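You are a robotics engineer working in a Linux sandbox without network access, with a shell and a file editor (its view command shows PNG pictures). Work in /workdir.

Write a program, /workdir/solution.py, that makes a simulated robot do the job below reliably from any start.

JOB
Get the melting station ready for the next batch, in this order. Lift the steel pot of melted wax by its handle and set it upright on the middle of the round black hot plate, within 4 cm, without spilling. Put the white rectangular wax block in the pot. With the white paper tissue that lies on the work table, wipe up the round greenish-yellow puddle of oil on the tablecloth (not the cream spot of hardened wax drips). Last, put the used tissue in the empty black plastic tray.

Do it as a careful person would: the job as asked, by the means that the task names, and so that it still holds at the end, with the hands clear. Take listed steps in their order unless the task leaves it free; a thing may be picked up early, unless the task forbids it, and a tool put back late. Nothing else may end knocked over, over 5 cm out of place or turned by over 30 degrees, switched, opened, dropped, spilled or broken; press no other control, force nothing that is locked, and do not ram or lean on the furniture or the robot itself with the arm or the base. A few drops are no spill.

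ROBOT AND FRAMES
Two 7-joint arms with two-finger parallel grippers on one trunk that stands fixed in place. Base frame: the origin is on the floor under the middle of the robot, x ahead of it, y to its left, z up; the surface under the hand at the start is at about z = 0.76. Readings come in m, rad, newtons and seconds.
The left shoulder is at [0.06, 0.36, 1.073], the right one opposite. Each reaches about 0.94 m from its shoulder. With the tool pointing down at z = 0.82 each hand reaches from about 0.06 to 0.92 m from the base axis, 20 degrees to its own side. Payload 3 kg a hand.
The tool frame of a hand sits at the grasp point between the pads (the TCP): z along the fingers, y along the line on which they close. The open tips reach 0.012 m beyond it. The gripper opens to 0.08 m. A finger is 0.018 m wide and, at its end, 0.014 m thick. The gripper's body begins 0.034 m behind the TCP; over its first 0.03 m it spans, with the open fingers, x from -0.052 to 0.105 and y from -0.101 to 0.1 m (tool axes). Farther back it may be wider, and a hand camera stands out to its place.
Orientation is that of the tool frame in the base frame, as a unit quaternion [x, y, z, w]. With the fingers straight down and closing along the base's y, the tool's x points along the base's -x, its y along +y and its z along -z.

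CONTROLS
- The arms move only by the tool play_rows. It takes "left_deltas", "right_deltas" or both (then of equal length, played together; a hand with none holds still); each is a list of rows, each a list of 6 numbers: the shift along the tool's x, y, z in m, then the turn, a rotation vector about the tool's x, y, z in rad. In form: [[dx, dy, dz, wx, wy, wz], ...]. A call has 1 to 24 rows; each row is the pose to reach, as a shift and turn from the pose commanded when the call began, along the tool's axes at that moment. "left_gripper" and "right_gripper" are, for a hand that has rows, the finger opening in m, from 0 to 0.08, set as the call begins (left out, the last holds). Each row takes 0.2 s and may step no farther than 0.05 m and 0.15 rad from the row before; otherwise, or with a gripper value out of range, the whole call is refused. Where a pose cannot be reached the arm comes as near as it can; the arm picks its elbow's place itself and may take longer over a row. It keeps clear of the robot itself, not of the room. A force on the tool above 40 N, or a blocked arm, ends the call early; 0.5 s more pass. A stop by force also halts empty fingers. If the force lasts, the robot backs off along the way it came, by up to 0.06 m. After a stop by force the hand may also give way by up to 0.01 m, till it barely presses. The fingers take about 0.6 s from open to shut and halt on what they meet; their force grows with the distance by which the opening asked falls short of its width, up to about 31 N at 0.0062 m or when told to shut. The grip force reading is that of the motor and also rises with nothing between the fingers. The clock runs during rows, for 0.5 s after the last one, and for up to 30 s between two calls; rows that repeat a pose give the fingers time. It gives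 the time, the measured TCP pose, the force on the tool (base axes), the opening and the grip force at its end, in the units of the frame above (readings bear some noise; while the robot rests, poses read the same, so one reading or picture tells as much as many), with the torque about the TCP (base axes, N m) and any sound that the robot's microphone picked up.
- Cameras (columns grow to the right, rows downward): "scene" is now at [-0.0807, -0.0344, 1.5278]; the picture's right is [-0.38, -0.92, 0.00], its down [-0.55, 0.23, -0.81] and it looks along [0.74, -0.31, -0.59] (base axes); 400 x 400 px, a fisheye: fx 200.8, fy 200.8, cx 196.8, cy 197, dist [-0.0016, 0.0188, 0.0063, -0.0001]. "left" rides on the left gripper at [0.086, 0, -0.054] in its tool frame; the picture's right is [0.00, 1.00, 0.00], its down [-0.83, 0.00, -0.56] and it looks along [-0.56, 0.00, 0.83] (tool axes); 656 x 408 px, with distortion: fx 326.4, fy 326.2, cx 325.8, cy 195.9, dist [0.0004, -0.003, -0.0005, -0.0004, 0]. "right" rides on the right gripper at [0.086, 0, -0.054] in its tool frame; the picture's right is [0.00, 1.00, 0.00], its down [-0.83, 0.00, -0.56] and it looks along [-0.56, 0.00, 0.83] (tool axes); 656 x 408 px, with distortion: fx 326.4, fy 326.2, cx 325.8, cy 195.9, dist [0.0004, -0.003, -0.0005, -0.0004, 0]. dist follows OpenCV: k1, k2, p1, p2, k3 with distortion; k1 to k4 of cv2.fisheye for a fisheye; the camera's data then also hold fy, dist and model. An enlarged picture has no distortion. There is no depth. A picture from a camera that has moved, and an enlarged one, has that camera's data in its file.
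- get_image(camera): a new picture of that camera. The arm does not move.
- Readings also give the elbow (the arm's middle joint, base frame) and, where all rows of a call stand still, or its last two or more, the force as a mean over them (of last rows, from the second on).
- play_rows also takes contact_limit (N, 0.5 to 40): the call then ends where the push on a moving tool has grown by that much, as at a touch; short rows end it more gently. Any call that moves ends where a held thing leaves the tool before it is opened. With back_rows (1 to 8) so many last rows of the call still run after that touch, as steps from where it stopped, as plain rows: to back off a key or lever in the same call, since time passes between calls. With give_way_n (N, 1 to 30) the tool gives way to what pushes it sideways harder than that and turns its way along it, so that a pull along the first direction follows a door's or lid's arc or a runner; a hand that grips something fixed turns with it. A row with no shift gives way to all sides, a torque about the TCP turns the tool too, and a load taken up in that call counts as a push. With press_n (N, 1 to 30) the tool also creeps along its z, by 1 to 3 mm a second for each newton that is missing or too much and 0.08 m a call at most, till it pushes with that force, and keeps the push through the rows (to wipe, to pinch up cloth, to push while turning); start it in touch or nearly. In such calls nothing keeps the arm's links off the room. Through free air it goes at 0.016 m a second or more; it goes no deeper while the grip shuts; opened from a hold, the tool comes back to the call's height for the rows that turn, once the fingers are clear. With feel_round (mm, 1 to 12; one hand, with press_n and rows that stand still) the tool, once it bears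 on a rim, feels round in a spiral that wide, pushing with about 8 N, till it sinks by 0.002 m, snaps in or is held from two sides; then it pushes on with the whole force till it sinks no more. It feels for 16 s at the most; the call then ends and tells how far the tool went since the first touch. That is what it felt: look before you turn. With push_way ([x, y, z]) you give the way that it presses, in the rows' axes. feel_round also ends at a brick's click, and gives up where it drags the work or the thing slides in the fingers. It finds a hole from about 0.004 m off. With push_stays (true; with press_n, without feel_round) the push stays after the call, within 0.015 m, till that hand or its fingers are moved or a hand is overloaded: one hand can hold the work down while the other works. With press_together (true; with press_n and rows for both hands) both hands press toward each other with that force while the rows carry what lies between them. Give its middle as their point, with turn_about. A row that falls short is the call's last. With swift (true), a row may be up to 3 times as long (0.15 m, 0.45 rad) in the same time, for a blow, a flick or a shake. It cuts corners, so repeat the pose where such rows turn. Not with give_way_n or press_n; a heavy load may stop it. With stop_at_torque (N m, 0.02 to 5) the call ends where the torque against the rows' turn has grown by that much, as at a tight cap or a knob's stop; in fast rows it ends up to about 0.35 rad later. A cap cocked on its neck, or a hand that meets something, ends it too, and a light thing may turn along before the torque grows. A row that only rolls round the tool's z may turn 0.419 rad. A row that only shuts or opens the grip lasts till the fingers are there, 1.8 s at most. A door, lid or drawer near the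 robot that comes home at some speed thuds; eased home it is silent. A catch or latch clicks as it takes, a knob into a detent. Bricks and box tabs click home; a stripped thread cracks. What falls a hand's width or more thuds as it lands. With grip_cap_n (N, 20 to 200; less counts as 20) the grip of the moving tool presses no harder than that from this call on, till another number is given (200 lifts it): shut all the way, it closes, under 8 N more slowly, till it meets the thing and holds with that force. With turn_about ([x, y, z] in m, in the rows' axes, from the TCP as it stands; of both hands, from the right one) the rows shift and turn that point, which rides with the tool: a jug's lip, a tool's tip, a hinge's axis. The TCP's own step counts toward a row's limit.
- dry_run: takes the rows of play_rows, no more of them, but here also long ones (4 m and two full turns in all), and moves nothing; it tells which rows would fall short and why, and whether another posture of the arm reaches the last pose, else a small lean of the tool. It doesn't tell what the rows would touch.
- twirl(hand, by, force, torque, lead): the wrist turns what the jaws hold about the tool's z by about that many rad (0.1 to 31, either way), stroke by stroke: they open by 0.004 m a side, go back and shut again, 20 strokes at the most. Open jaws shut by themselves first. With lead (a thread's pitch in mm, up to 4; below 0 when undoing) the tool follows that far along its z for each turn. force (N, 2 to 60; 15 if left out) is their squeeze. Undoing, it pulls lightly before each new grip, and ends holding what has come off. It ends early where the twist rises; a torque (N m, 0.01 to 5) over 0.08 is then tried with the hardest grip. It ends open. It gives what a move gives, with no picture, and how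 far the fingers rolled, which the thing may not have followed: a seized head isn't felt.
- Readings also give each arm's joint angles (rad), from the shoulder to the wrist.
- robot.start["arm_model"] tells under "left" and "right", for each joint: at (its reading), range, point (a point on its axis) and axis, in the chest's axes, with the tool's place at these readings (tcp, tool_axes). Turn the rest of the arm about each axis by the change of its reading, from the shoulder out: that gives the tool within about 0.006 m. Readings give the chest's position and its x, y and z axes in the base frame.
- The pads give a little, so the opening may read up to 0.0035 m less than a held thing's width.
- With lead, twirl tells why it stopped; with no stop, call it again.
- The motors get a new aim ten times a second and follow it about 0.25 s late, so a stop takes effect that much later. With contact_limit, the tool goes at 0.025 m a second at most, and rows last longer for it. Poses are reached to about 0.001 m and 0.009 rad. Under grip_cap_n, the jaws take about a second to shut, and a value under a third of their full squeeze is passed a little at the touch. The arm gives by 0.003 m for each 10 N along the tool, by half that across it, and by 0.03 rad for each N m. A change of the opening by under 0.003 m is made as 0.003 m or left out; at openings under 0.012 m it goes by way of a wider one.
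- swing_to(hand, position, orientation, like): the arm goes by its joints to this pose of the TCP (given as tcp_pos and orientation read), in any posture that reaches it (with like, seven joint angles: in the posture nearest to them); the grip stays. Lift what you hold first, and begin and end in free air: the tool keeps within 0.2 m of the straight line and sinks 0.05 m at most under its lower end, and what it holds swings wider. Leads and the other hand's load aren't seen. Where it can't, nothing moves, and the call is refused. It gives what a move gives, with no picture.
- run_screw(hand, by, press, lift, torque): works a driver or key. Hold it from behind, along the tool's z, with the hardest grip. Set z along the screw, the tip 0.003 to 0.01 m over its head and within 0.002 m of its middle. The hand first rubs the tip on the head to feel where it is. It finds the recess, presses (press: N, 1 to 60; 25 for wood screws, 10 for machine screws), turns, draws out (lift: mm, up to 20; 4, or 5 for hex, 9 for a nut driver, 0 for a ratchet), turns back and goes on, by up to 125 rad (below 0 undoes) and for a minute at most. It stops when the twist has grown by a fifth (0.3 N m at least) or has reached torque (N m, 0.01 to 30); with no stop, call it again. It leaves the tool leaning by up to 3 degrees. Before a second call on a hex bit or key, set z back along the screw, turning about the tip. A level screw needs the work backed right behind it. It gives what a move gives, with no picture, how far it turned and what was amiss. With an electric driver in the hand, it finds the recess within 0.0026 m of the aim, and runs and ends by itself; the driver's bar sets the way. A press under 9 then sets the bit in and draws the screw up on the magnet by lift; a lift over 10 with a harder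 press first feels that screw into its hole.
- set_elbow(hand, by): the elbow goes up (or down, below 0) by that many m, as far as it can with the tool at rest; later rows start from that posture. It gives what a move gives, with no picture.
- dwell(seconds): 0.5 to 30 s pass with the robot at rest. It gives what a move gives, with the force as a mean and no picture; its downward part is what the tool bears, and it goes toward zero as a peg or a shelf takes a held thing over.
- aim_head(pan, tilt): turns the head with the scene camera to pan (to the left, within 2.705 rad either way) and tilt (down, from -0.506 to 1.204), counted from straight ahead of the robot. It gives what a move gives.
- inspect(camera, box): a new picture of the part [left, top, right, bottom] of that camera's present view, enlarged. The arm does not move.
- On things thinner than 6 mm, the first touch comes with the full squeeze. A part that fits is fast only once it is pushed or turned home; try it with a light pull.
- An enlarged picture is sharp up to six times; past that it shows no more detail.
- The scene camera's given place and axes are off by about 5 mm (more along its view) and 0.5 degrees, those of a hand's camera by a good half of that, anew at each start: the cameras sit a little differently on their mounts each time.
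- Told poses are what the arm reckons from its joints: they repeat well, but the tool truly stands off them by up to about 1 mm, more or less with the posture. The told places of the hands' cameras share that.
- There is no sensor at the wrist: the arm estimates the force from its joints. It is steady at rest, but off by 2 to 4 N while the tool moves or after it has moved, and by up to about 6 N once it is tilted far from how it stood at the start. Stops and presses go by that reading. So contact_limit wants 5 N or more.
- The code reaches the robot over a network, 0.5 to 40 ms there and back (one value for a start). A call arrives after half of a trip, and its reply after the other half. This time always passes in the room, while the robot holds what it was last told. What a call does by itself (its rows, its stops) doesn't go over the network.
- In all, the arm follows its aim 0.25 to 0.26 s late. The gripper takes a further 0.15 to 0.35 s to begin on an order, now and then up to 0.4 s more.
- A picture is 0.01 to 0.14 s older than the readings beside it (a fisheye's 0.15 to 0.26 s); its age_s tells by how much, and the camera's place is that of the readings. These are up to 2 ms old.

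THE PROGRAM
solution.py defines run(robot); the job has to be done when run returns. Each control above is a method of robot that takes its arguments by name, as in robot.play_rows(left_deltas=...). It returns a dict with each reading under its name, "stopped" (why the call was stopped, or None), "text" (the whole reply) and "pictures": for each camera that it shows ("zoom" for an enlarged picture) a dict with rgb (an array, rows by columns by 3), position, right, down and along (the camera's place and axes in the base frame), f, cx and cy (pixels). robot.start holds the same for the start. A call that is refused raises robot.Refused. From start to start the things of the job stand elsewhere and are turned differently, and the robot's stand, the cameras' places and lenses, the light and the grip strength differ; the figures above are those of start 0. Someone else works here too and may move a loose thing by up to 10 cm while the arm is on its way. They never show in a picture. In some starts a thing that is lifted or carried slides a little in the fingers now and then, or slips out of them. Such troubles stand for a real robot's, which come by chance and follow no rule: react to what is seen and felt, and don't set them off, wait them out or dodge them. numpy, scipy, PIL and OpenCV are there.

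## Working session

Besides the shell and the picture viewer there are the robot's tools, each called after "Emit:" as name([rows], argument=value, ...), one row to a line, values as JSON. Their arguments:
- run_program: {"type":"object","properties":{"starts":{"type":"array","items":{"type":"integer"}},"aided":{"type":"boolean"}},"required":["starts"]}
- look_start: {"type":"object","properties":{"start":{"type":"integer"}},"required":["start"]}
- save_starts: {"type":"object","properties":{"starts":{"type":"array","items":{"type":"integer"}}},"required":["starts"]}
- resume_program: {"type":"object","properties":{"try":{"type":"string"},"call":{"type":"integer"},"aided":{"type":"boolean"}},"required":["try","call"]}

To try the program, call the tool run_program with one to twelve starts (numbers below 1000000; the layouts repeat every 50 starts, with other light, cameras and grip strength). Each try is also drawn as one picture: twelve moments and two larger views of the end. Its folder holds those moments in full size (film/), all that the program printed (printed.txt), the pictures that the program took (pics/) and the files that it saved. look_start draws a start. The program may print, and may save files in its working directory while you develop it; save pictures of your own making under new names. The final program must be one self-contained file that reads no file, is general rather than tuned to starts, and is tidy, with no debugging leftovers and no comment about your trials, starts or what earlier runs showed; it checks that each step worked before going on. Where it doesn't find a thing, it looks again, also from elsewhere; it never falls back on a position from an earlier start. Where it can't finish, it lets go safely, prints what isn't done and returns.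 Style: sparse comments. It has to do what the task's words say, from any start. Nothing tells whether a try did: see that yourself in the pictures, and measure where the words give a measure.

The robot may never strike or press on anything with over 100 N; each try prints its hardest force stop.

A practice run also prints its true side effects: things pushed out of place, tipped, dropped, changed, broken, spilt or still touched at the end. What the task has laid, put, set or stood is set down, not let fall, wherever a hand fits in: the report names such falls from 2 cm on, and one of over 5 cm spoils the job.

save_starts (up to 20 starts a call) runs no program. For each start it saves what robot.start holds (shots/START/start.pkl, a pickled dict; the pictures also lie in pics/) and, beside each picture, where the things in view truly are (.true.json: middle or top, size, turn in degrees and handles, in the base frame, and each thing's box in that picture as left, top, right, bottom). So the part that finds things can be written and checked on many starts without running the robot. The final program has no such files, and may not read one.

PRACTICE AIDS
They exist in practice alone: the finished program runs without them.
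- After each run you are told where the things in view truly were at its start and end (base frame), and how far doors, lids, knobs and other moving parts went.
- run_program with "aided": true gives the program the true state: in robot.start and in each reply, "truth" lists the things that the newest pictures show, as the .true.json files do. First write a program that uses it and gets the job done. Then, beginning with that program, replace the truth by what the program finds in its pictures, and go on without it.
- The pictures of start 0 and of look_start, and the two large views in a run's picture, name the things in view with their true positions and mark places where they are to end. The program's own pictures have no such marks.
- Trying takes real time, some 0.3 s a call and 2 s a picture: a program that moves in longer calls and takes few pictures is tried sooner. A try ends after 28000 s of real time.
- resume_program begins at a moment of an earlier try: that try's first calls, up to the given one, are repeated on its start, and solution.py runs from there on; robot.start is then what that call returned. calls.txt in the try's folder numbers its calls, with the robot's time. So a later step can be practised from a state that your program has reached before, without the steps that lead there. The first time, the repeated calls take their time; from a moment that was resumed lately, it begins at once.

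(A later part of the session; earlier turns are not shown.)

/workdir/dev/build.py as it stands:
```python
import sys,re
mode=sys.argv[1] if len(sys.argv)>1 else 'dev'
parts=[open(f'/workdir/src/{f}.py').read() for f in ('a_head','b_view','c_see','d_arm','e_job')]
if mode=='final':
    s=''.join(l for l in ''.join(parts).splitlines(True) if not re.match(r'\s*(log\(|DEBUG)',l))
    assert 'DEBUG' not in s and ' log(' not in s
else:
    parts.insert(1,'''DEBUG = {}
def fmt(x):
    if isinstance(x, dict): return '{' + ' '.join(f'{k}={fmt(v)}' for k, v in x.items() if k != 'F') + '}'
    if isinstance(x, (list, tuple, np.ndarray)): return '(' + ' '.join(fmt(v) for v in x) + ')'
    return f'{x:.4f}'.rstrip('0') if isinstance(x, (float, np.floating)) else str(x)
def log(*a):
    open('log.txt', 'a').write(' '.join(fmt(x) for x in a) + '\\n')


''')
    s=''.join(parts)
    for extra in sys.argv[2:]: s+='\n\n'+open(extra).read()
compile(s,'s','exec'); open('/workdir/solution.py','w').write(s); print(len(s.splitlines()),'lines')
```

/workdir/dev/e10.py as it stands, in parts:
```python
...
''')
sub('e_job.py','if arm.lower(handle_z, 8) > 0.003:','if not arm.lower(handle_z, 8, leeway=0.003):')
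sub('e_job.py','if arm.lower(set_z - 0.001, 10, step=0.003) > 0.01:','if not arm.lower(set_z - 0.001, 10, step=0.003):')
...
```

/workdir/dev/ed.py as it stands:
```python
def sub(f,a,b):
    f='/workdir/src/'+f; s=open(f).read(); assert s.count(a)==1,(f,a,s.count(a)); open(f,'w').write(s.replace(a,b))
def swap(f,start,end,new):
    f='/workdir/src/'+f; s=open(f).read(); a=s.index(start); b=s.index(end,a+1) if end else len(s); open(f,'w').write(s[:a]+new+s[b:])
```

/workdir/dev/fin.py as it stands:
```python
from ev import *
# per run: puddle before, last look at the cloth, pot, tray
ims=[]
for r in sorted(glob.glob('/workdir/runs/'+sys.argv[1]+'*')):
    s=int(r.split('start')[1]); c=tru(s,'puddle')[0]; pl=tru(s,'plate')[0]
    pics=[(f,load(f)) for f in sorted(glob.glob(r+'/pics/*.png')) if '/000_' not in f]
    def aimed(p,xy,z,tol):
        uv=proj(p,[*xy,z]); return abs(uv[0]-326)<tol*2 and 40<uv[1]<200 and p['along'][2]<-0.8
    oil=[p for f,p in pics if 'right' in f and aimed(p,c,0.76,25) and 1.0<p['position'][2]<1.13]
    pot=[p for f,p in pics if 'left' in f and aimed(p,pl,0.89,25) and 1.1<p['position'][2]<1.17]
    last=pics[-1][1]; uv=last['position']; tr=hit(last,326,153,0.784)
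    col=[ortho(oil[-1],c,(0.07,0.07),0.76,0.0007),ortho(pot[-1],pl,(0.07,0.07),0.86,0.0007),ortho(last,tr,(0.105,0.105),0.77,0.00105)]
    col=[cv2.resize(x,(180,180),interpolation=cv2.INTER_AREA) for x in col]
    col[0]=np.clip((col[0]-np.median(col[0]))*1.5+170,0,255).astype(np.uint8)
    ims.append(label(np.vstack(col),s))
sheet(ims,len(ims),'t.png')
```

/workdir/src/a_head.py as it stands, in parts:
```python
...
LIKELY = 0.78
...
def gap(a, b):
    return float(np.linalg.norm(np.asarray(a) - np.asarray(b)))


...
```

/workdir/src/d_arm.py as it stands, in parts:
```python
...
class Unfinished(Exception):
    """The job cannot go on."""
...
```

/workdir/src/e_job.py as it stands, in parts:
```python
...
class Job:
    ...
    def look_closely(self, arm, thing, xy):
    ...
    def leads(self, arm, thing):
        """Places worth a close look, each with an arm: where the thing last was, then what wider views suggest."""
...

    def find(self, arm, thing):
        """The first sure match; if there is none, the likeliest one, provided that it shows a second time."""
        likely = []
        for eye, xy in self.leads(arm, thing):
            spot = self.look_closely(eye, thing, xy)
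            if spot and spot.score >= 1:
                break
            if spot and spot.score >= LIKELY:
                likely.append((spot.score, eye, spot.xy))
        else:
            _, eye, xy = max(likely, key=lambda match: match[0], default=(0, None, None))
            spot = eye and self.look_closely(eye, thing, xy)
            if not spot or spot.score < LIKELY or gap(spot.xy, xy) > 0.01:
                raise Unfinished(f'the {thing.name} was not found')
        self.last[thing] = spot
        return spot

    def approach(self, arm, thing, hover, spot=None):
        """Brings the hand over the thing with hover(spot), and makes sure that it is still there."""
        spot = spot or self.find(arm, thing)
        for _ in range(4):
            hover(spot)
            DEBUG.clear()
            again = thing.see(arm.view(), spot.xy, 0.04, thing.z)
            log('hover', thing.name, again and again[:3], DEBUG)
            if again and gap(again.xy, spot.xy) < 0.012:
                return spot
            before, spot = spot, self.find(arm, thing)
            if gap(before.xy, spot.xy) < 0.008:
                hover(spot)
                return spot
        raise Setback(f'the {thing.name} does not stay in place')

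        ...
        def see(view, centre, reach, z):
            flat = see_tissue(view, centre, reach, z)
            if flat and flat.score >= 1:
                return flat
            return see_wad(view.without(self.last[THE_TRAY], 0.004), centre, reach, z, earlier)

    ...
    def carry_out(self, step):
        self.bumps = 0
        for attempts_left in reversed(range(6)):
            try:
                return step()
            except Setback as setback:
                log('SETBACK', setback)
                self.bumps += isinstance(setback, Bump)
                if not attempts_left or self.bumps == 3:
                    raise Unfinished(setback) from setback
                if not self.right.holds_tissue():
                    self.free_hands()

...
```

Emit:
run_program(starts=[171,177,178,179,200,201,202,203,204,205])

```text
start 171: the program ran to its end; ended at 271 s after 173 calls; force stops 0; side effects: none; picture: runs/031_start171/film.png
truly, at the start (base frame, m): melting pot middle [0.58, 0.04, 0.792], turned -90.0 degrees; hot plate top [0.88, 0.16, 0.832], turned -90.0 degrees; wax block middle [0.423, -0.072, 0.769], turned -136.0 degrees; paper tissue middle [0.731, -0.163, 0.767], its own corners [[0.735, -0.114, 0.766], [0.731, -0.114, 0.766], [0.731, -0.114, 0.767], [0.735, -0.114, 0.767]], 29% lying open; black plastic tray middle [0.452, -0.446, 0.772], turned -132.0 degrees; power strip switch middle [0.669, 0.313, 0.79], turned to 12.0 degrees (shut -12.0, open 12.0); hot plate cord middle [0.688, 0.257, 0.749]; hot plate plug middle [0.75, 0.313, 0.79], turned -90.0 degrees; power strip middle [0.713, 0.313, 0.774], turned -90.0 degrees; plastic beaker middle [0.818, -0.005, 0.816], turned -132.0 degrees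; empty tealight tin middle [0.825, 0.356, 0.868], turned -93.0 degrees; empty tealight tin middle [0.813, 0.352, 0.847], turned -74.0 degrees; heat dial middle [0.836, 0.1, 0.782], turned to 0.0 degrees (shut 0.0, open 180.0); empty tealight tin middle [0.851, 0.345, 0.872], turned -80.0 degrees; empty tealight tin middle [0.8, 0.396, 0.855], turned -90.0 degrees; hot plate middle [0.88, 0.16, 0.796], turned -90.0 degrees
truly, at the end (base frame, m): melting pot middle [0.839, 0.157, 0.864], turned -79.0 degrees; hot plate top [0.88, 0.16, 0.832], turned -90.0 degrees; wax block middle [0.876, 0.168, 0.845], turned 175.0 degrees; paper tissue middle [0.458, -0.441, 0.767], its own corners [[0.474, -0.436, 0.764], [0.47, -0.448, 0.767], [0.445, -0.432, 0.764], [0.469, -0.412, 0.764]], 12% lying open; black plastic tray middle [0.452, -0.446, 0.772], turned -132.0 degrees; power strip switch middle [0.669, 0.313, 0.79], turned to 12.0 degrees (shut -12.0, open 12.0); empty tealight tin middle [0.799, 0.428, 0.87], turned -107.0 degrees; power strip middle [0.713, 0.313, 0.774], turned -90.0 degrees; hot plate plug middle [0.75, 0.313, 0.79], turned -90.0 degrees; empty tealight tin middle [0.8, 0.396, 0.855], turned -90.0 degrees; empty tealight tin middle [0.825, 0.356, 0.868], turned -93.0 degrees; empty tealight tin middle [0.803, 0.372, 0.84], turned -91.0 degrees; empty tealight tin middle [0.813, 0.352, 0.847], turned -74.0 degrees; hot plate cord middle [0.688, 0.257, 0.749]; empty tealight tin middle [0.805, 0.418, 0.84], turned -80.0 degrees; empty tealight tin middle [0.818, 0.433, 0.857], turned -103.0 degrees
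truly, parts that move: power strip switch turns from -12 (shut) to 12 (open) degrees: 12 at the start, 12 to 12 on the way, 12 at the end; heat dial turns from 0 (shut) to 180 (open) degrees: 0 at the start, 0 to 0 on the way, 0 at the end

start 177: the program ran to its end; ended at 193 s after 108 calls; force stops 0; side effects: none; picture: runs/031_start177/film.png
truly, at the start (base frame, m): melting pot middle [0.587, 0.162, 0.792], turned -90.0 degrees; hot plate top [0.88, 0.26, 0.832], turned -90.0 degrees; wax block middle [0.647, -0.044, 0.769], turned 108.0 degrees; paper tissue middle [0.731, -0.064, 0.767], its own corners [[0.735, -0.014, 0.766], [0.731, -0.014, 0.766], [0.731, -0.014, 0.767], [0.735, -0.015, 0.767]], 29% lying open; black plastic tray middle [0.604, -0.276, 0.772], turned -179.0 degrees; power strip switch middle [0.669, 0.412, 0.79], turned to 12.0 degrees (shut -12.0, open 12.0); hot plate cord middle [0.688, 0.357, 0.749]; power strip middle [0.713, 0.413, 0.774], turned -90.0 degrees; hot plate plug middle [0.75, 0.413, 0.79], turned -90.0 degrees; plastic beaker middle [0.818, 0.095, 0.816], turned -132.0 degrees; empty tealight tin middle [0.851, 0.445, 0.872], turned -80.0 degrees; heat dial middle [0.836, 0.199, 0.782], turned to 0.0 degrees (shut 0.0, open 180.0); empty tealight tin middle [0.799, 0.528, 0.87], turned -107.0 degrees; wood slice coaster middle [0.814, 0.099, 0.765], turned -50.0 degrees; hot plate middle [0.88, 0.26, 0.796], turned -90.0 degrees; empty tealight tin middle [0.879, 0.465, 0.878], turned -76.0 degrees
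truly, at the end (base frame, m): melting pot middle [0.836, 0.253, 0.864], turned -78.0 degrees; hot plate top [0.88, 0.26, 0.832], turned -90.0 degrees; wax block middle [0.881, 0.257, 0.845], turned -5.0 degrees; paper tissue middle [0.603, -0.265, 0.767], its own corners [[0.615, -0.271, 0.764], [0.615, -0.257, 0.764], [0.618, -0.251, 0.764], [0.631, -0.263, 0.764]], 12% lying open; black plastic tray middle [0.604, -0.276, 0.772], turned -179.0 degrees; power strip switch middle [0.669, 0.412, 0.79], turned to 12.0 degrees (shut -12.0, open 12.0); power strip middle [0.713, 0.413, 0.774], turned -90.0 degrees; hot plate cord middle [0.688, 0.357, 0.749]; hot plate plug middle [0.75, 0.413, 0.79], turned -90.0 degrees; empty tealight tin middle [0.825, 0.456, 0.868], turned -93.0 degrees; empty tealight tin middle [0.813, 0.452, 0.847], turned -74.0 degrees; empty tealight tin middle [0.803, 0.472, 0.84], turned -91.0 degrees; empty tealight tin middle [0.8, 0.496, 0.855], turned -90.0 degrees; empty tealight tin middle [0.799, 0.528, 0.87], turned -107.0 degrees; empty tealight tin middle [0.851, 0.445, 0.872], turned -80.0 degrees
truly, parts that move: power strip switch turns from -12 (shut) to 12 (open) degrees: 12 at the start, 12 to 12 on the way, 12 at the end; heat dial turns from 0 (shut) to 180 (open) degrees: 0 at the start, 0 to 0 on the way, 0 at the end

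start 178: the program ran to its end; ended at 206 s after 120 calls; force stops 0; side effects: none; picture: runs/031_start178/film.png
truly, at the start (base frame, m): melting pot middle [0.48, 0.04, 0.792], turned -90.0 degrees; hot plate top [0.78, 0.16, 0.832], turned -90.0 degrees; wax block middle [0.333, -0.206, 0.769], turned -45.0 degrees; paper tissue middle [0.631, -0.163, 0.767], its own corners [[0.635, -0.114, 0.766], [0.631, -0.114, 0.766], [0.631, -0.114, 0.767], [0.635, -0.114, 0.767]], 29% lying open; black plastic tray middle [0.438, -0.413, 0.772], turned 152.0 degrees; plastic beaker middle [0.718, -0.005, 0.816], turned -132.0 degrees; power strip switch middle [0.569, 0.313, 0.79], turned to 12.0 degrees (shut -12.0, open 12.0); fringed coaster middle [0.668, -0.384, 0.762], turned -90.0 degrees; heat dial middle [0.736, 0.1, 0.782], turned to 0.0 degrees (shut 0.0, open 180.0); hot plate cord middle [0.588, 0.257, 0.749]; hot plate plug middle [0.65, 0.313, 0.79], turned -90.0 degrees; power strip middle [0.613, 0.313, 0.774], turned -90.0 degrees; wood slice coaster middle [0.714, -0.001, 0.765], turned -50.0 degrees; hot plate middle [0.78, 0.16, 0.796], turned -90.0 degrees; empty tealight tin middle [0.725, 0.356, 0.868], turned -93.0 degrees; empty tealight tin middle [0.713, 0.352, 0.847], turned -74.0 degrees
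truly, at the end (base frame, m): melting pot middle [0.735, 0.151, 0.864], turned -79.0 degrees; hot plate top [0.78, 0.16, 0.832], turned -90.0 degrees; wax block middle [0.786, 0.155, 0.845], turned 175.0 degrees; paper tissue middle [0.438, -0.41, 0.767], its own corners [[0.439, -0.43, 0.764], [0.442, -0.42, 0.764], [0.449, -0.401, 0.764], [0.465, -0.419, 0.764]], 12% lying open; black plastic tray middle [0.438, -0.413, 0.772], turned 152.0 degrees; empty tealight tin middle [0.699, 0.428, 0.87], turned -107.0 degrees; power strip switch middle [0.569, 0.313, 0.79], turned to 12.0 degrees (shut -12.0, open 12.0); empty tealight tin middle [0.725, 0.356, 0.868], turned -93.0 degrees; empty tealight tin middle [0.7, 0.396, 0.855], turned -90.0 degrees; empty tealight tin middle [0.713, 0.352, 0.847], turned -74.0 degrees; empty tealight tin middle [0.703, 0.372, 0.84], turned -91.0 degrees; empty tealight tin middle [0.751, 0.345, 0.872], turned -80.0 degrees; hot plate plug middle [0.65, 0.313, 0.79], turned -90.0 degrees; empty tealight tin middle [0.718, 0.433, 0.857], turned -103.0 degrees; empty tealight tin middle [0.736, 0.402, 0.86], turned 172.0 degrees; empty tealight tin middle [0.705, 0.418, 0.84], turned -80.0 degrees
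truly, parts that move: power strip switch turns from -12 (shut) to 12 (open) degrees: 12 at the start, 12 to 12 on the way, 12 at the end; heat dial turns from 0 (shut) to 180 (open) degrees: 0 at the start, 0 to 0 on the way, 0 at the end

start 179: the program ran to its end; ended at 180 s after 107 calls; force stops 0; side effects: none; picture: runs/031_start179/film.png
truly, at the start (base frame, m): melting pot middle [0.53, 0.09, 0.792], turned -90.0 degrees; hot plate top [0.83, 0.21, 0.832], turned -90.0 degrees; wax block middle [0.401, -0.114, 0.769], turned 91.0 degrees; paper tissue middle [0.681, -0.113, 0.767], its own corners [[0.685, -0.064, 0.766], [0.681, -0.064, 0.766], [0.681, -0.064, 0.767], [0.685, -0.064, 0.767]], 29% lying open; black plastic tray middle [0.624, -0.464, 0.772], turned 2.0 degrees; fringed coaster middle [0.718, -0.334, 0.762], turned -90.0 degrees; power strip switch middle [0.619, 0.363, 0.79], turned to 12.0 degrees (shut -12.0, open 12.0); glass votive candle middle [0.831, -0.382, 0.786], turned -48.0 degrees; glass votive candle middle [0.824, -0.434, 0.786], turned -56.0 degrees; glass votive candle middle [0.839, -0.33, 0.786], turned -84.0 degrees; glass votive candle middle [0.817, -0.487, 0.786], turned -82.0 degrees; wicked tealight tin middle [0.767, -0.181, 0.77], turned 4.0 degrees; hot plate cord middle [0.638, 0.307, 0.749]; hot plate plug middle [0.7, 0.363, 0.79], turned -90.0 degrees; power strip middle [0.663, 0.363, 0.774], turned -90.0 degrees; empty tealight tin middle [0.775, 0.406, 0.868], turned -93.0 degrees
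truly, at the end (base frame, m): melting pot middle [0.784, 0.203, 0.864], turned -80.0 degrees; hot plate top [0.83, 0.21, 0.832], turned -90.0 degrees; wax block middle [0.831, 0.21, 0.845], turned -6.0 degrees; paper tissue middle [0.624, -0.461, 0.766], its own corners [[0.631, -0.482, 0.764], [0.631, -0.463, 0.764], [0.628, -0.445, 0.765], [0.647, -0.449, 0.764]], 12% lying open; black plastic tray middle [0.624, -0.464, 0.772], turned 2.0 degrees; power strip switch middle [0.619, 0.363, 0.79], turned to 12.0 degrees (shut -12.0, open 12.0); hot plate plug middle [0.7, 0.363, 0.79], turned -90.0 degrees; empty tealight tin middle [0.775, 0.406, 0.868], turned -93.0 degrees; power strip middle [0.663, 0.363, 0.774], turned -90.0 degrees; empty tealight tin middle [0.749, 0.478, 0.87], turned -107.0 degrees; empty tealight tin middle [0.763, 0.402, 0.847], turned -74.0 degrees; empty tealight tin middle [0.75, 0.446, 0.855], turned -90.0 degrees; empty tealight tin middle [0.753, 0.422, 0.84], turned -91.0 degrees; empty tealight tin middle [0.801, 0.395, 0.872], turned -80.0 degrees; hot plate cord middle [0.638, 0.307, 0.749]; empty tealight tin middle [0.755, 0.468, 0.84], turned -80.0 degrees
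truly, parts that move: power strip switch turns from -12 (shut) to 12 (open) degrees: 12 at the start, 12 to 12 on the way, 12 at the end; heat dial turns from 0 (shut) to 180 (open) degrees: 0 at the start, 0 to 0 on the way, 0 at the end

start 200: the program ran to its end; ended at 181 s after 105 calls; force stops 0; side effects: none; picture: runs/031_start200/film.png
truly, at the start (base frame, m): melting pot middle [0.53, 0.09, 0.792], turned -90.0 degrees; hot plate top [0.83, 0.21, 0.832], turned -90.0 degrees; wax block middle [0.399, -0.159, 0.769], turned -121.0 degrees; paper tissue middle [0.681, -0.114, 0.767], its own corners [[0.685, -0.064, 0.766], [0.681, -0.064, 0.766], [0.681, -0.064, 0.767], [0.685, -0.065, 0.767]], 29% lying open; black plastic tray middle [0.458, -0.322, 0.772], turned -11.0 degrees; power strip switch middle [0.619, 0.362, 0.79], turned to 12.0 degrees (shut -12.0, open 12.0); hot plate plug middle [0.7, 0.363, 0.79], turned -90.0 degrees; hot plate cord middle [0.638, 0.307, 0.749]; power strip middle [0.663, 0.363, 0.774], turned -90.0 degrees; plastic beaker middle [0.768, 0.045, 0.816], turned -132.0 degrees; heat dial middle [0.786, 0.149, 0.782], turned to 0.0 degrees (shut 0.0, open 180.0); empty tealight tin middle [0.763, 0.402, 0.847], turned -74.0 degrees; empty tealight tin middle [0.775, 0.406, 0.868], turned -93.0 degrees; empty tealight tin middle [0.801, 0.395, 0.872], turned -80.0 degrees; empty tealight tin middle [0.753, 0.422, 0.84], turned -91.0 degrees; hot plate middle [0.83, 0.21, 0.796], turned -90.0 degrees
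truly, at the end (base frame, m): melting pot middle [0.783, 0.199, 0.864], turned -77.0 degrees; hot plate top [0.83, 0.21, 0.832], turned -90.0 degrees; wax block middle [0.833, 0.205, 0.845], turned 175.0 degrees; paper tissue middle [0.455, -0.327, 0.767], its own corners [[0.464, -0.342, 0.765], [0.464, -0.338, 0.764], [0.46, -0.321, 0.765], [0.463, -0.327, 0.764]], 7% lying open; black plastic tray middle [0.458, -0.322, 0.772], turned -11.0 degrees; power strip switch middle [0.619, 0.362, 0.79], turned to 12.0 degrees (shut -12.0, open 12.0); hot plate plug middle [0.7, 0.363, 0.79], turned -90.0 degrees; empty tealight tin middle [0.775, 0.406, 0.868], turned -93.0 degrees; power strip middle [0.663, 0.363, 0.774], turned -90.0 degrees; empty tealight tin middle [0.749, 0.478, 0.87], turned -107.0 degrees; empty tealight tin middle [0.763, 0.402, 0.847], turned -74.0 degrees; empty tealight tin middle [0.75, 0.446, 0.855], turned -90.0 degrees; empty tealight tin middle [0.753, 0.422, 0.84], turned -91.0 degrees; hot plate cord middle [0.638, 0.307, 0.749]; empty tealight tin middle [0.801, 0.395, 0.872], turned -80.0 degrees; empty tealight tin middle [0.755, 0.468, 0.84], turned -80.0 degrees
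truly, parts that move: power strip switch turns from -12 (shut) to 12 (open) degrees: 12 at the start, 12 to 12 on the way, 12 at the end; heat dial turns from 0 (shut) to 180 (open) degrees: 0 at the start, 0 to 0 on the way, 0 at the end

start 201: the program ran to its end; ended at 196 s after 112 calls; force stops 0; side effects: none; picture: runs/031_start201/film.png
truly, at the start (base frame, m): melting pot middle [0.58, 0.09, 0.792], turned -90.0 degrees; hot plate top [0.88, 0.21, 0.832], turned -90.0 degrees; wax block middle [0.454, -0.048, 0.769], turned -36.0 degrees; paper tissue middle [0.731, -0.113, 0.767], its own corners [[0.735, -0.064, 0.766], [0.731, -0.064, 0.766], [0.731, -0.064, 0.767], [0.735, -0.064, 0.767]], 29% lying open; black plastic tray middle [0.555, -0.38, 0.772], turned 62.0 degrees; power strip switch middle [0.669, 0.363, 0.79], turned to 12.0 degrees (shut -12.0, open 12.0); hot plate cord middle [0.688, 0.307, 0.749]; hot plate plug middle [0.75, 0.363, 0.79], turned -90.0 degrees; power strip middle [0.713, 0.363, 0.774], turned -90.0 degrees; plastic beaker middle [0.818, 0.045, 0.816], turned -132.0 degrees; empty tealight tin middle [0.825, 0.406, 0.868], turned -93.0 degrees; empty tealight tin middle [0.813, 0.402, 0.847], turned -74.0 degrees; empty tealight tin middle [0.851, 0.395, 0.872], turned -80.0 degrees; heat dial middle [0.836, 0.15, 0.782], turned to 0.0 degrees (shut 0.0, open 180.0); empty tealight tin middle [0.803, 0.422, 0.84], turned -91.0 degrees; empty tealight tin middle [0.8, 0.446, 0.855], turned -90.0 degrees
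truly, at the end (base frame, m): melting pot middle [0.832, 0.201, 0.864], turned -79.0 degrees; hot plate top [0.88, 0.21, 0.832], turned -90.0 degrees; wax block middle [0.874, 0.206, 0.845], turned 174.0 degrees; paper tissue middle [0.551, -0.379, 0.767], its own corners [[0.575, -0.38, 0.765], [0.559, -0.375, 0.764], [0.549, -0.367, 0.764], [0.554, -0.346, 0.768]], 13% lying open; black plastic tray middle [0.555, -0.38, 0.772], turned 62.0 degrees; power strip switch middle [0.669, 0.363, 0.79], turned to 12.0 degrees (shut -12.0, open 12.0); power strip middle [0.713, 0.363, 0.774], turned -90.0 degrees; hot plate plug middle [0.75, 0.363, 0.79], turned -90.0 degrees; hot plate cord middle [0.688, 0.307, 0.749]; empty tealight tin middle [0.799, 0.478, 0.87], turned -107.0 degrees; empty tealight tin middle [0.825, 0.406, 0.868], turned -93.0 degrees; empty tealight tin middle [0.8, 0.446, 0.855], turned -90.0 degrees; empty tealight tin middle [0.813, 0.402, 0.847], turned -74.0 degrees; empty tealight tin middle [0.803, 0.422, 0.84], turned -91.0 degrees; empty tealight tin middle [0.851, 0.395, 0.872], turned -80.0 degrees; empty tealight tin middle [0.805, 0.468, 0.84], turned -80.0 degrees
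truly, parts that move: power strip switch turns from -12 (shut) to 12 (open) degrees: 12 at the start, 12 to 12 on the way, 12 at the end; heat dial turns from 0 (shut) to 180 (open) degrees: 0 at the start, 0 to 0 on the way, 0 at the end

start 202: the program ran to its end; ended at 200 s after 115 calls; force stops 0; side effects: none; picture: runs/031_start202/film.png
truly, at the start (base frame, m): melting pot middle [0.499, 0.173, 0.792], turned -99.0 degrees; hot plate top [0.83, 0.26, 0.832], turned -90.0 degrees; wax block middle [0.607, -0.028, 0.769], turned -134.0 degrees; paper tissue middle [0.681, -0.064, 0.767], its own corners [[0.685, -0.014, 0.766], [0.681, -0.014, 0.766], [0.681, -0.014, 0.767], [0.685, -0.015, 0.767]], 29% lying open; black plastic tray middle [0.47, -0.224, 0.772], turned 158.0 degrees; power strip switch middle [0.619, 0.412, 0.79], turned to 12.0 degrees (shut -12.0, open 12.0); empty tealight tin middle [0.775, 0.456, 0.868], turned -93.0 degrees; empty tealight tin middle [0.763, 0.452, 0.847], turned -74.0 degrees; hot plate plug middle [0.7, 0.413, 0.79], turned -90.0 degrees; empty tealight tin middle [0.801, 0.445, 0.872], turned -80.0 degrees; empty tealight tin middle [0.753, 0.472, 0.84], turned -91.0 degrees; fringed coaster middle [0.718, -0.284, 0.762], turned -90.0 degrees; empty tealight tin middle [0.75, 0.496, 0.855], turned -90.0 degrees; empty tealight tin middle [0.749, 0.528, 0.87], turned -107.0 degrees; power strip middle [0.663, 0.413, 0.774], turned -90.0 degrees; wicked tealight tin middle [0.767, -0.131, 0.77], turned 4.0 degrees
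truly, at the end (base frame, m): melting pot middle [0.784, 0.25, 0.864], turned -78.0 degrees; hot plate top [0.83, 0.26, 0.832], turned -90.0 degrees; wax block middle [0.831, 0.255, 0.845], turned 175.0 degrees; paper tissue middle [0.47, -0.224, 0.767], its own corners [[0.469, -0.243, 0.77], [0.478, -0.228, 0.764], [0.493, -0.217, 0.764], [0.495, -0.218, 0.764]], 12% lying open; black plastic tray middle [0.47, -0.224, 0.772], turned 158.0 degrees; power strip switch middle [0.619, 0.412, 0.79], turned to 12.0 degrees (shut -12.0, open 12.0); hot plate plug middle [0.7, 0.413, 0.79], turned -90.0 degrees; power strip middle [0.663, 0.413, 0.774], turned -90.0 degrees; hot plate cord middle [0.638, 0.357, 0.749]; empty tealight tin middle [0.775, 0.456, 0.868], turned -93.0 degrees; empty tealight tin middle [0.763, 0.452, 0.847], turned -74.0 degrees; empty tealight tin middle [0.753, 0.472, 0.84], turned -91.0 degrees; empty tealight tin middle [0.75, 0.496, 0.855], turned -90.0 degrees; empty tealight tin middle [0.749, 0.528, 0.87], turned -107.0 degrees; empty tealight tin middle [0.801, 0.445, 0.872], turned -80.0 degrees; empty tealight tin middle [0.786, 0.502, 0.86], turned 172.0 degrees
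truly, parts that move: power strip switch turns from -12 (shut) to 12 (open) degrees: 12 at the start, 12 to 12 on the way, 12 at the end; heat dial turns from 0 (shut) to 180 (open) degrees: 0 at the start, 0 to 0 on the way, 0 at the end

start 203: the program ran to its end; ended at 192 s after 111 calls; force stops 0; side effects: none; picture: runs/031_start203/film.png
truly, at the start (base frame, m): melting pot middle [0.48, 0.14, 0.792], turned -90.0 degrees; hot plate top [0.78, 0.26, 0.832], turned -90.0 degrees; wax block middle [0.308, -0.108, 0.769], turned -88.0 degrees; paper tissue middle [0.631, -0.064, 0.767], its own corners [[0.635, -0.014, 0.766], [0.631, -0.014, 0.766], [0.631, -0.014, 0.767], [0.635, -0.015, 0.767]], 29% lying open; black plastic tray middle [0.372, -0.319, 0.772], turned -103.0 degrees; empty tealight tin middle [0.725, 0.456, 0.868], turned -93.0 degrees; hot plate plug middle [0.65, 0.413, 0.79], turned -90.0 degrees; power strip switch middle [0.569, 0.412, 0.79], turned to 12.0 degrees (shut -12.0, open 12.0); empty tealight tin middle [0.751, 0.445, 0.872], turned -80.0 degrees; empty tealight tin middle [0.713, 0.452, 0.847], turned -74.0 degrees; empty tealight tin middle [0.703, 0.472, 0.84], turned -91.0 degrees; power strip middle [0.613, 0.413, 0.774], turned -90.0 degrees; hot plate cord middle [0.588, 0.357, 0.749]; empty tealight tin middle [0.7, 0.496, 0.855], turned -90.0 degrees; empty tealight tin middle [0.779, 0.465, 0.878], turned -76.0 degrees; empty tealight tin middle [0.759, 0.47, 0.858], turned -88.0 degrees
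truly, at the end (base frame, m): melting pot middle [0.734, 0.249, 0.864], turned -77.0 degrees; hot plate top [0.78, 0.26, 0.832], turned -90.0 degrees; wax block middle [0.785, 0.252, 0.845], turned 174.0 degrees; paper tissue middle [0.369, -0.313, 0.767], its own corners [[0.375, -0.31, 0.764], [0.371, -0.31, 0.764], [0.364, -0.305, 0.764], [0.374, -0.287, 0.764]], 10% lying open; black plastic tray middle [0.372, -0.319, 0.772], turned -103.0 degrees; empty tealight tin middle [0.725, 0.456, 0.868], turned -93.0 degrees; hot plate plug middle [0.65, 0.413, 0.79], turned -90.0 degrees; empty tealight tin middle [0.713, 0.452, 0.847], turned -74.0 degrees; empty tealight tin middle [0.751, 0.445, 0.872], turned -80.0 degrees; empty tealight tin middle [0.703, 0.472, 0.84], turned -91.0 degrees; power strip middle [0.613, 0.413, 0.774], turned -90.0 degrees; empty tealight tin middle [0.7, 0.496, 0.855], turned -90.0 degrees; empty tealight tin middle [0.699, 0.528, 0.87], turned -107.0 degrees; hot plate cord middle [0.588, 0.357, 0.749]; empty tealight tin middle [0.779, 0.465, 0.878], turned -76.0 degrees; empty tealight tin middle [0.736, 0.502, 0.86], turned 172.0 degrees
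truly, parts that move: power strip switch turns from -12 (shut) to 12 (open) degrees: 12 at the start, 12 to 12 on the way, 12 at the end; heat dial turns from 0 (shut) to 180 (open) degrees: 0 at the start, 0 to 0 on the way, 0 at the end

start 204: the program ran to its end; ended at 198 s after 112 calls; force stops 0; side effects: none; picture: runs/031_start204/film.png
truly, at the start (base frame, m): melting pot middle [0.48, 0.09, 0.792], turned -90.0 degrees; hot plate top [0.78, 0.21, 0.832], turned -90.0 degrees; wax block middle [0.364, -0.042, 0.769], turned 51.0 degrees; paper tissue middle [0.631, -0.114, 0.767], its own corners [[0.635, -0.064, 0.766], [0.631, -0.064, 0.766], [0.631, -0.064, 0.767], [0.635, -0.065, 0.767]], 29% lying open; black plastic tray middle [0.462, -0.357, 0.772], turned -131.0 degrees; plastic beaker middle [0.718, 0.045, 0.816], turned -132.0 degrees; heat dial middle [0.736, 0.149, 0.782], turned to 0.0 degrees (shut 0.0, open 180.0); power strip switch middle [0.569, 0.362, 0.79], turned to 12.0 degrees (shut -12.0, open 12.0); wood slice coaster middle [0.714, 0.049, 0.765], turned -50.0 degrees; fringed coaster middle [0.668, -0.334, 0.762], turned -90.0 degrees; hot plate cord middle [0.588, 0.307, 0.749]; wicked tealight tin middle [0.717, -0.181, 0.77], turned 4.0 degrees; hot plate plug middle [0.65, 0.363, 0.79], turned -90.0 degrees; hot plate middle [0.78, 0.21, 0.796], turned -90.0 degrees; power strip middle [0.613, 0.363, 0.774], turned -90.0 degrees; empty tealight tin middle [0.725, 0.406, 0.868], turned -93.0 degrees
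truly, at the end (base frame, m): melting pot middle [0.735, 0.202, 0.864], turned -78.0 degrees; hot plate top [0.78, 0.21, 0.832], turned -90.0 degrees; wax block middle [0.785, 0.206, 0.845], turned -4.0 degrees; paper tissue middle [0.463, -0.354, 0.766], its own corners [[0.488, -0.361, 0.764], [0.477, -0.359, 0.764], [0.463, -0.341, 0.764], [0.477, -0.334, 0.764]], 13% lying open; black plastic tray middle [0.462, -0.357, 0.772], turned -131.0 degrees; power strip switch middle [0.569, 0.362, 0.79], turned to 12.0 degrees (shut -12.0, open 12.0); empty tealight tin middle [0.725, 0.406, 0.868], turned -93.0 degrees; empty tealight tin middle [0.699, 0.478, 0.87], turned -107.0 degrees; empty tealight tin middle [0.713, 0.402, 0.847], turned -74.0 degrees; empty tealight tin middle [0.7, 0.446, 0.855], turned -90.0 degrees; hot plate plug middle [0.65, 0.363, 0.79], turned -90.0 degrees; empty tealight tin middle [0.703, 0.422, 0.84], turned -91.0 degrees; empty tealight tin middle [0.751, 0.395, 0.872], turned -80.0 degrees; power strip middle [0.613, 0.363, 0.774], turned -90.0 degrees; empty tealight tin middle [0.736, 0.452, 0.86], turned 172.0 degrees; empty tealight tin middle [0.705, 0.468, 0.84], turned -80.0 degrees
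truly, parts that move: heat dial turns from 0 (shut) to 180 (open) degrees: 0 at the start, 0 to 0 on the way, 0 at the end; power strip switch turns from -12 (shut) to 12 (open) degrees: 12 at the start, 12 to 12 on the way, 12 at the end

start 205: the program ran to its end; ended at 188 s after 109 calls; force stops 0; side effects: none; picture: runs/031_start205/film.png
truly, at the start (base frame, m): melting pot middle [0.53, 0.14, 0.792], turned -90.0 degrees; hot plate top [0.83, 0.26, 0.832], turned -90.0 degrees; wax block middle [0.374, -0.042, 0.769], turned -76.0 degrees; paper tissue middle [0.681, -0.064, 0.767], its own corners [[0.685, -0.014, 0.766], [0.681, -0.014, 0.766], [0.681, -0.014, 0.767], [0.685, -0.015, 0.767]], 29% lying open; black plastic tray middle [0.429, -0.385, 0.772], turned -108.0 degrees; fringed coaster middle [0.718, -0.284, 0.762], turned -90.0 degrees; plastic beaker middle [0.768, 0.095, 0.816], turned -132.0 degrees; heat dial middle [0.786, 0.199, 0.782], turned to 0.0 degrees (shut 0.0, open 180.0); power strip switch middle [0.619, 0.412, 0.79], turned to 12.0 degrees (shut -12.0, open 12.0); wood slice coaster middle [0.764, 0.099, 0.765], turned -50.0 degrees; hot plate cord middle [0.638, 0.357, 0.749]; hot plate plug middle [0.7, 0.413, 0.79], turned -90.0 degrees; hot plate middle [0.83, 0.26, 0.796], turned -90.0 degrees; power strip middle [0.663, 0.413, 0.774], turned -90.0 degrees; wicked tealight tin middle [0.767, -0.131, 0.77], turned 4.0 degrees; empty tealight tin middle [0.775, 0.456, 0.868], turned -93.0 degrees
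truly, at the end (base frame, m): melting pot middle [0.784, 0.251, 0.864], turned -78.0 degrees; hot plate top [0.83, 0.26, 0.832], turned -90.0 degrees; wax block middle [0.836, 0.253, 0.845], turned 175.0 degrees; paper tissue middle [0.425, -0.382, 0.767], its own corners [[0.442, -0.384, 0.768], [0.43, -0.383, 0.764], [0.421, -0.38, 0.764], [0.426, -0.355, 0.764]], 10% lying open; black plastic tray middle [0.429, -0.385, 0.772], turned -108.0 degrees; hot plate plug middle [0.7, 0.413, 0.79], turned -90.0 degrees; power strip middle [0.663, 0.413, 0.774], turned -90.0 degrees; hot plate cord middle [0.638, 0.357, 0.749]; empty tealight tin middle [0.775, 0.456, 0.868], turned -93.0 degrees; empty tealight tin middle [0.763, 0.452, 0.847], turned -74.0 degrees; empty tealight tin middle [0.753, 0.472, 0.84], turned -91.0 degrees; empty tealight tin middle [0.75, 0.496, 0.855], turned -90.0 degrees; empty tealight tin middle [0.749, 0.528, 0.87], turned -107.0 degrees; empty tealight tin middle [0.801, 0.445, 0.872], turned -80.0 degrees; empty tealight tin middle [0.786, 0.502, 0.86], turned 172.0 degrees; empty tealight tin middle [0.755, 0.518, 0.84], turned -80.0 degrees
truly, parts that move: heat dial turns from 0 (shut) to 180 (open) degrees: 0 at the start, 0 to 0 on the way, 0 at the end; power strip switch turns from -12 (shut) to 12 (open) degrees: 12 at the start, 12 to 12 on the way, 12 at the end
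```

```bash
cd /workdir; grep -H "SETBACK" runs/031*/log.txt | cut -c10-140; for r in runs/031*/; do echo -n "${r:14:3}: "; grep "^oil" $r/log.txt | sed -E 's/^oil ([0-9]+) .* ([0-9]+)$/\1u\2/' | tr '\n' ' '; grep -h "^close left hot\|^watch" $r/log.txt | sed -E 's/.* ([0-9.]+)\).*/\1/' | tr '\n' ' '; echo; done; grep "^oil" runs/031_start171/log.txt | cut -c1-250; cd dev; python fin.py 031
```

```text
start171/log.txt:SETBACK the pot slipped out
start171/log.txt:SETBACK the wax block slipped out
start171/log.txt:SETBACK the wax block slipped out
start171/log.txt:SETBACK the wax block slipped out
start178/log.txt:SETBACK the fingers missed the wax block
171: 2252u0 1180u0 177u0 0u0 1.0844 0.905 1.0795 0.9537 
177: 3406u0 1719u0 0u0 1.2358 1.0082 
178: 2271u0 909u0 0u0 1.3409 1.078 
179: 2219u0 1191u0 0u0 1.2889 0.9403 
200: 2221u0 1174u0 0u0 1.3753 1.0751 
201: 2239u0 1977u0 17u0 0u0 1.3516 1.0193 
202: 2253u0 1197u0 171u0 0u0 1.3406 1.1447 
203: 2275u0 2052u0 14u0 1.3361 1.0176 
204: 3175u0 237u0 0u0 1.3059 1.0708 
205: 2185u0 1114u0 0u0 1.33 1.0503 
oil 2252 ((2252 0.5495 -0.1484 0.1074 0.0522)) 0
oil 1180 ((883 0.5348 -0.155 0.0731 0.028) (297 0.5369 -0.1194 0.077 0.0209)) 0
oil 177 ((177 0.525 -0.1588 0.0707 0.026)) 0
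oil 0 () 0
```

View /workdir/dev/t.png

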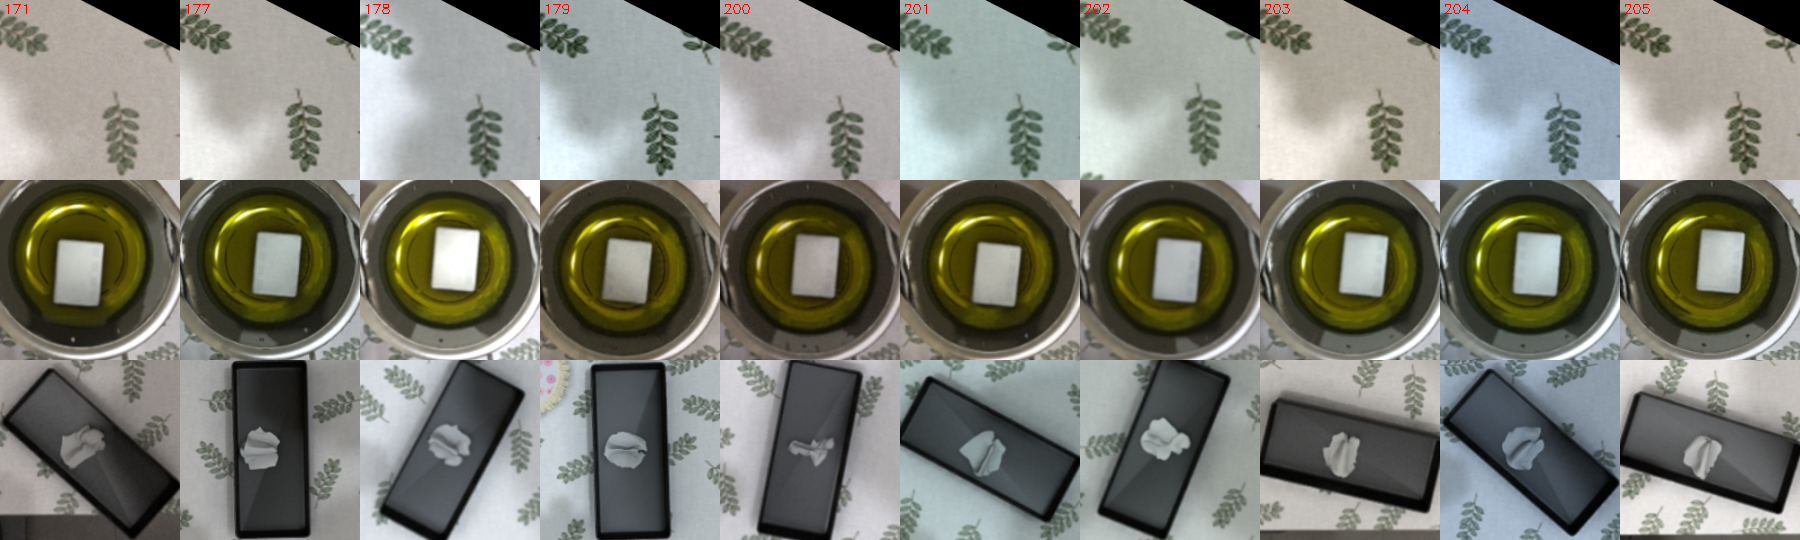

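```bash
cd /workdir; grep -h "left the tool\|^take" runs/031_start171/log.txt | cut -c1-100; for r in 030_start166 030_start167 026_start157 026_start158; do echo $r; grep -h -B1 "left the tool" runs/$r/log.txt | cut -c1-90; done; grep -h "wax block\|laid" runs/031_start171/log.txt | cut -c1-100
```

```text
take pot 0.0331 28.1
  ended left 29.5 (0.5268 0.0414 0.8539) (0.5268 0.041 0.9395) stopped in row 6 (left hand): the hel
take pot 0.0329 52.9
take wax block 0.0355 92.
  ended left 93.1 (0.4253 -0.071 0.8933) (0.4256 -0.0713 0.95) stopped in row 4 (left hand): the hel
take wax block 0.0355 111.2
  ended left 112.7 (0.4274 -0.0716 0.9492) (0.4278 -0.0716 0.95) stopped in row 5 (left hand): the h
take wax block 0.0355 130.9
  ended left 132.2 (0.4308 -0.0664 0.9091) (0.4307 -0.0675 0.95) stopped in row 4 (left hand): the h
take wax block 0.0355 150.3
take tissue 0.002 200.6
030_start166
take pot 0.0324 27.9
  ended left 29.6 (0.4727 0.0906 0.874) (0.4729 0.0906 0.9395) stopped in row 7 (left hand
030_start167
lay (0.872 0.2049 0.866) -3.2416 0.14
  ended left 73.2 (0.6269 0.0038 0.9547) (0.8706 0.2051 0.9595) stopped in row 8 (left han
026_start157
take pot 0.0325 27.1
  ended left 29.5 (0.424 0.0379 0.9052) (0.4236 0.0378 0.9395) stopped in row 10 (left han
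026_start158
take pot 0.0323 28.5
  ended left 30.2 (0.4214 0.0422 0.8699) (0.4218 0.0425 0.9395) stopped in row 7 (left han
wide left wax block None {t=74.9 w0.036=0.3009 w0.018=0.4395}
wide left wax block ((0.4246 -0.0708) 0.7704 1.3414) {t=79.4 w0.036=1.3414}
close left wax block ((0.4256 -0.0713) 0.7674 1.5867) {w0.036=1.5867}
hover wax block ((0.4236 -0.071) 0.7884 0.8814) {w0.036=0.8814}
take wax block 0.0355 92.
SETBACK the wax block slipped out
close left wax block ((0.4278 -0.0716) 0.7929 1.6244) {w0.036=1.6244}
hover wax block ((0.4266 -0.0709) 0.8091 0.9159) {w0.036=0.9159}
take wax block 0.0355 111.2
SETBACK the wax block slipped out
close left wax block ((0.4307 -0.0675) 0.7101 1.7709) {w0.036=1.7709}
hover wax block ((0.429 -0.0678) 0.7146 0.9301) {w0.036=0.9301}
take wax block 0.0355 130.9
SETBACK the wax block slipped out
close left wax block ((0.4322 -0.0671) 0.6951 1.7912) {w0.036=1.7912}
hover wax block ((0.4306 -0.0667) 0.7084 0.8837) {w0.036=0.8837}
take wax block 0.0355 150.3
laid (0.8751 0.1672 0.8719) 0.0349 (-0.1 3.5 0.2)
```

```bash
cd /workdir/dev; cat > e11.py <<'E'
from ed import *
swap('e_job.py','    def find(','    def approach(','''    def find(self, arm, thing):
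        """The first sure match; if there is none, the likeliest one, provided that it shows a second time."""
        likely = []
        for eye, xy in self.leads(arm, thing):
            spot = self.look_closely(eye, thing, xy)
            if spot and spot.score >= 1:
                self.last[thing] = spot
                return spot
            if spot and spot.score >= LIKELY:
                likely.append((spot, eye))
        if likely:
            best, eye = max(likely, key=lambda match: match[0].score)
            spot = self.look_closely(eye, thing, best.xy)
            if spot and spot.score >= LIKELY and gap(spot.xy, best.xy) < 0.01:
                self.last[thing] = spot
                return spot
        raise Unfinished(f'the {thing.name} was not found')

''')
sub('e_job.py','reversed(range(6))','reversed(range(10))')
E
python e11.py; cat > x8.py <<'E'
def weak(see):
    def f(*a):
        s = see(*a)
        return s and s._replace(score=min(s.score, 0.8 + 0.1 * s.score / 2))
    return f
THE_PLATE = THE_PLATE._replace(see=weak(see_plate))
THE_POT = THE_POT._replace(see=weak(see_pot))
THE_BLOCK = THE_BLOCK._replace(see=weak(see_block))
THE_TISSUE = THE_TISSUE._replace(see=weak(see_tissue))
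THE_TRAY = THE_TRAY._replace(see=weak(see_tray))
E
cd ..; python dev/build.py dev dev/x8.py
```

```text
1017 lines
```

Emit:
run_program(starts=[206,211])

```text
start 206: the program ran to its end; ended at 569 s after 337 calls; force stops 0; side effects: none; picture: runs/032_start206/film.png
truly, at the start (base frame, m): melting pot middle [0.48, 0.14, 0.792], turned -90.0 degrees; hot plate top [0.78, 0.26, 0.832], turned -90.0 degrees; wax block middle [0.332, -0.018, 0.769], turned -48.0 degrees; paper tissue middle [0.631, -0.064, 0.767], its own corners [[0.635, -0.014, 0.766], [0.631, -0.014, 0.766], [0.631, -0.014, 0.767], [0.635, -0.015, 0.767]], 29% lying open; black plastic tray middle [0.469, -0.352, 0.772], turned 39.0 degrees; power strip switch middle [0.569, 0.412, 0.79], turned to 12.0 degrees (shut -12.0, open 12.0); hot plate plug middle [0.65, 0.413, 0.79], turned -90.0 degrees; fringed coaster middle [0.668, -0.284, 0.762], turned -90.0 degrees; empty tealight tin middle [0.725, 0.456, 0.868], turned -93.0 degrees; empty tealight tin middle [0.713, 0.452, 0.847], turned -74.0 degrees; empty tealight tin middle [0.751, 0.445, 0.872], turned -80.0 degrees; power strip middle [0.613, 0.413, 0.774], turned -90.0 degrees; glass votive candle middle [0.789, -0.28, 0.786], turned -84.0 degrees; hot plate cord middle [0.588, 0.357, 0.749]; empty tealight tin middle [0.703, 0.472, 0.84], turned -91.0 degrees; glass votive candle middle [0.781, -0.332, 0.786], turned -48.0 degrees
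truly, at the end (base frame, m): melting pot middle [0.732, 0.252, 0.864], turned -79.0 degrees; paper tissue middle [0.467, -0.347, 0.767], its own corners [[0.479, -0.359, 0.764], [0.477, -0.341, 0.764], [0.463, -0.333, 0.764], [0.471, -0.332, 0.765]], 11% lying open; black plastic tray middle [0.469, -0.352, 0.772], turned 39.0 degrees; empty tealight tin middle [0.725, 0.456, 0.868], turned -93.0 degrees; hot plate plug middle [0.65, 0.413, 0.79], turned -90.0 degrees; empty tealight tin middle [0.751, 0.445, 0.872], turned -80.0 degrees; power strip middle [0.613, 0.413, 0.774], turned -90.0 degrees; empty tealight tin middle [0.699, 0.528, 0.87], turned -107.0 degrees; hot plate cord middle [0.588, 0.357, 0.749]; empty tealight tin middle [0.779, 0.465, 0.878], turned -76.0 degrees; empty tealight tin middle [0.771, 0.517, 0.873], turned -89.0 degrees; small colander basket middle [0.756, 0.491, 0.84], turned -90.0 degrees; hot plate middle [0.78, 0.26, 0.796], turned -90.0 degrees; remote control middle [0.735, -0.59, 0.769], turned -15.0 degrees; large colander basket middle [0.773, 0.481, 0.823], turned -90.0 degrees; plastic beaker middle [0.718, 0.095, 0.816], turned -132.0 degrees
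truly, parts that move: power strip switch turns from -12 (shut) to 12 (open) degrees: 12 at the start, 12 to 12 on the way, 12 at the end; heat dial turns from 0 (shut) to 180 (open) degrees: 0 at the start, 0 to 0 on the way, 0 at the end

start 211: the program ran to its end; ended at 564 s after 334 calls; force stops 0; side effects: none; picture: runs/032_start211/film.png
truly, at the start (base frame, m): melting pot middle [0.48, 0.14, 0.792], turned -90.0 degrees; hot plate top [0.78, 0.26, 0.832], turned -90.0 degrees; wax block middle [0.322, -0.027, 0.769], turned 81.0 degrees; paper tissue middle [0.631, -0.063, 0.767], its own corners [[0.635, -0.014, 0.766], [0.631, -0.014, 0.766], [0.631, -0.014, 0.767], [0.635, -0.014, 0.767]], 29% lying open; black plastic tray middle [0.378, -0.308, 0.772], turned -171.0 degrees; power strip switch middle [0.569, 0.413, 0.79], turned to 12.0 degrees (shut -12.0, open 12.0); hot plate plug middle [0.65, 0.413, 0.79], turned -90.0 degrees; empty tealight tin middle [0.725, 0.456, 0.868], turned -93.0 degrees; empty tealight tin middle [0.713, 0.452, 0.847], turned -74.0 degrees; glass votive candle middle [0.789, -0.28, 0.786], turned -84.0 degrees; fringed coaster middle [0.668, -0.284, 0.762], turned -90.0 degrees; empty tealight tin middle [0.751, 0.445, 0.872], turned -80.0 degrees; wicked tealight tin middle [0.717, -0.131, 0.77], turned 4.0 degrees; power strip middle [0.613, 0.413, 0.774], turned -90.0 degrees; hot plate cord middle [0.588, 0.357, 0.749]; empty tealight tin middle [0.703, 0.472, 0.84], turned -91.0 degrees
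truly, at the end (base frame, m): melting pot middle [0.735, 0.251, 0.864], turned -79.0 degrees; paper tissue middle [0.377, -0.31, 0.767], its own corners [[0.398, -0.317, 0.764], [0.383, -0.322, 0.765], [0.384, -0.282, 0.764], [0.388, -0.287, 0.765]], 10% lying open; black plastic tray middle [0.378, -0.308, 0.772], turned -171.0 degrees; empty tealight tin middle [0.725, 0.456, 0.868], turned -93.0 degrees; hot plate plug middle [0.65, 0.413, 0.79], turned -90.0 degrees; empty tealight tin middle [0.751, 0.445, 0.872], turned -80.0 degrees; power strip middle [0.613, 0.413, 0.774], turned -90.0 degrees; empty tealight tin middle [0.699, 0.528, 0.87], turned -107.0 degrees; hot plate cord middle [0.588, 0.357, 0.749]; empty tealight tin middle [0.779, 0.465, 0.878], turned -76.0 degrees; empty tealight tin middle [0.736, 0.502, 0.86], turned 172.0 degrees; empty tealight tin middle [0.771, 0.517, 0.873], turned -89.0 degrees; small colander basket middle [0.756, 0.491, 0.84], turned -90.0 degrees; empty tealight tin middle [0.759, 0.532, 0.859], turned -103.0 degrees; hot plate middle [0.78, 0.26, 0.796], turned -90.0 degrees; remote control middle [0.735, -0.59, 0.769], turned -15.0 degrees
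truly, parts that move: power strip switch turns from -12 (shut) to 12 (open) degrees: 12 at the start, 12 to 12 on the way, 12 at the end; heat dial turns from 0 (shut) to 180 (open) degrees: 0 at the start, 0 to 0 on the way, 0 at the end
```

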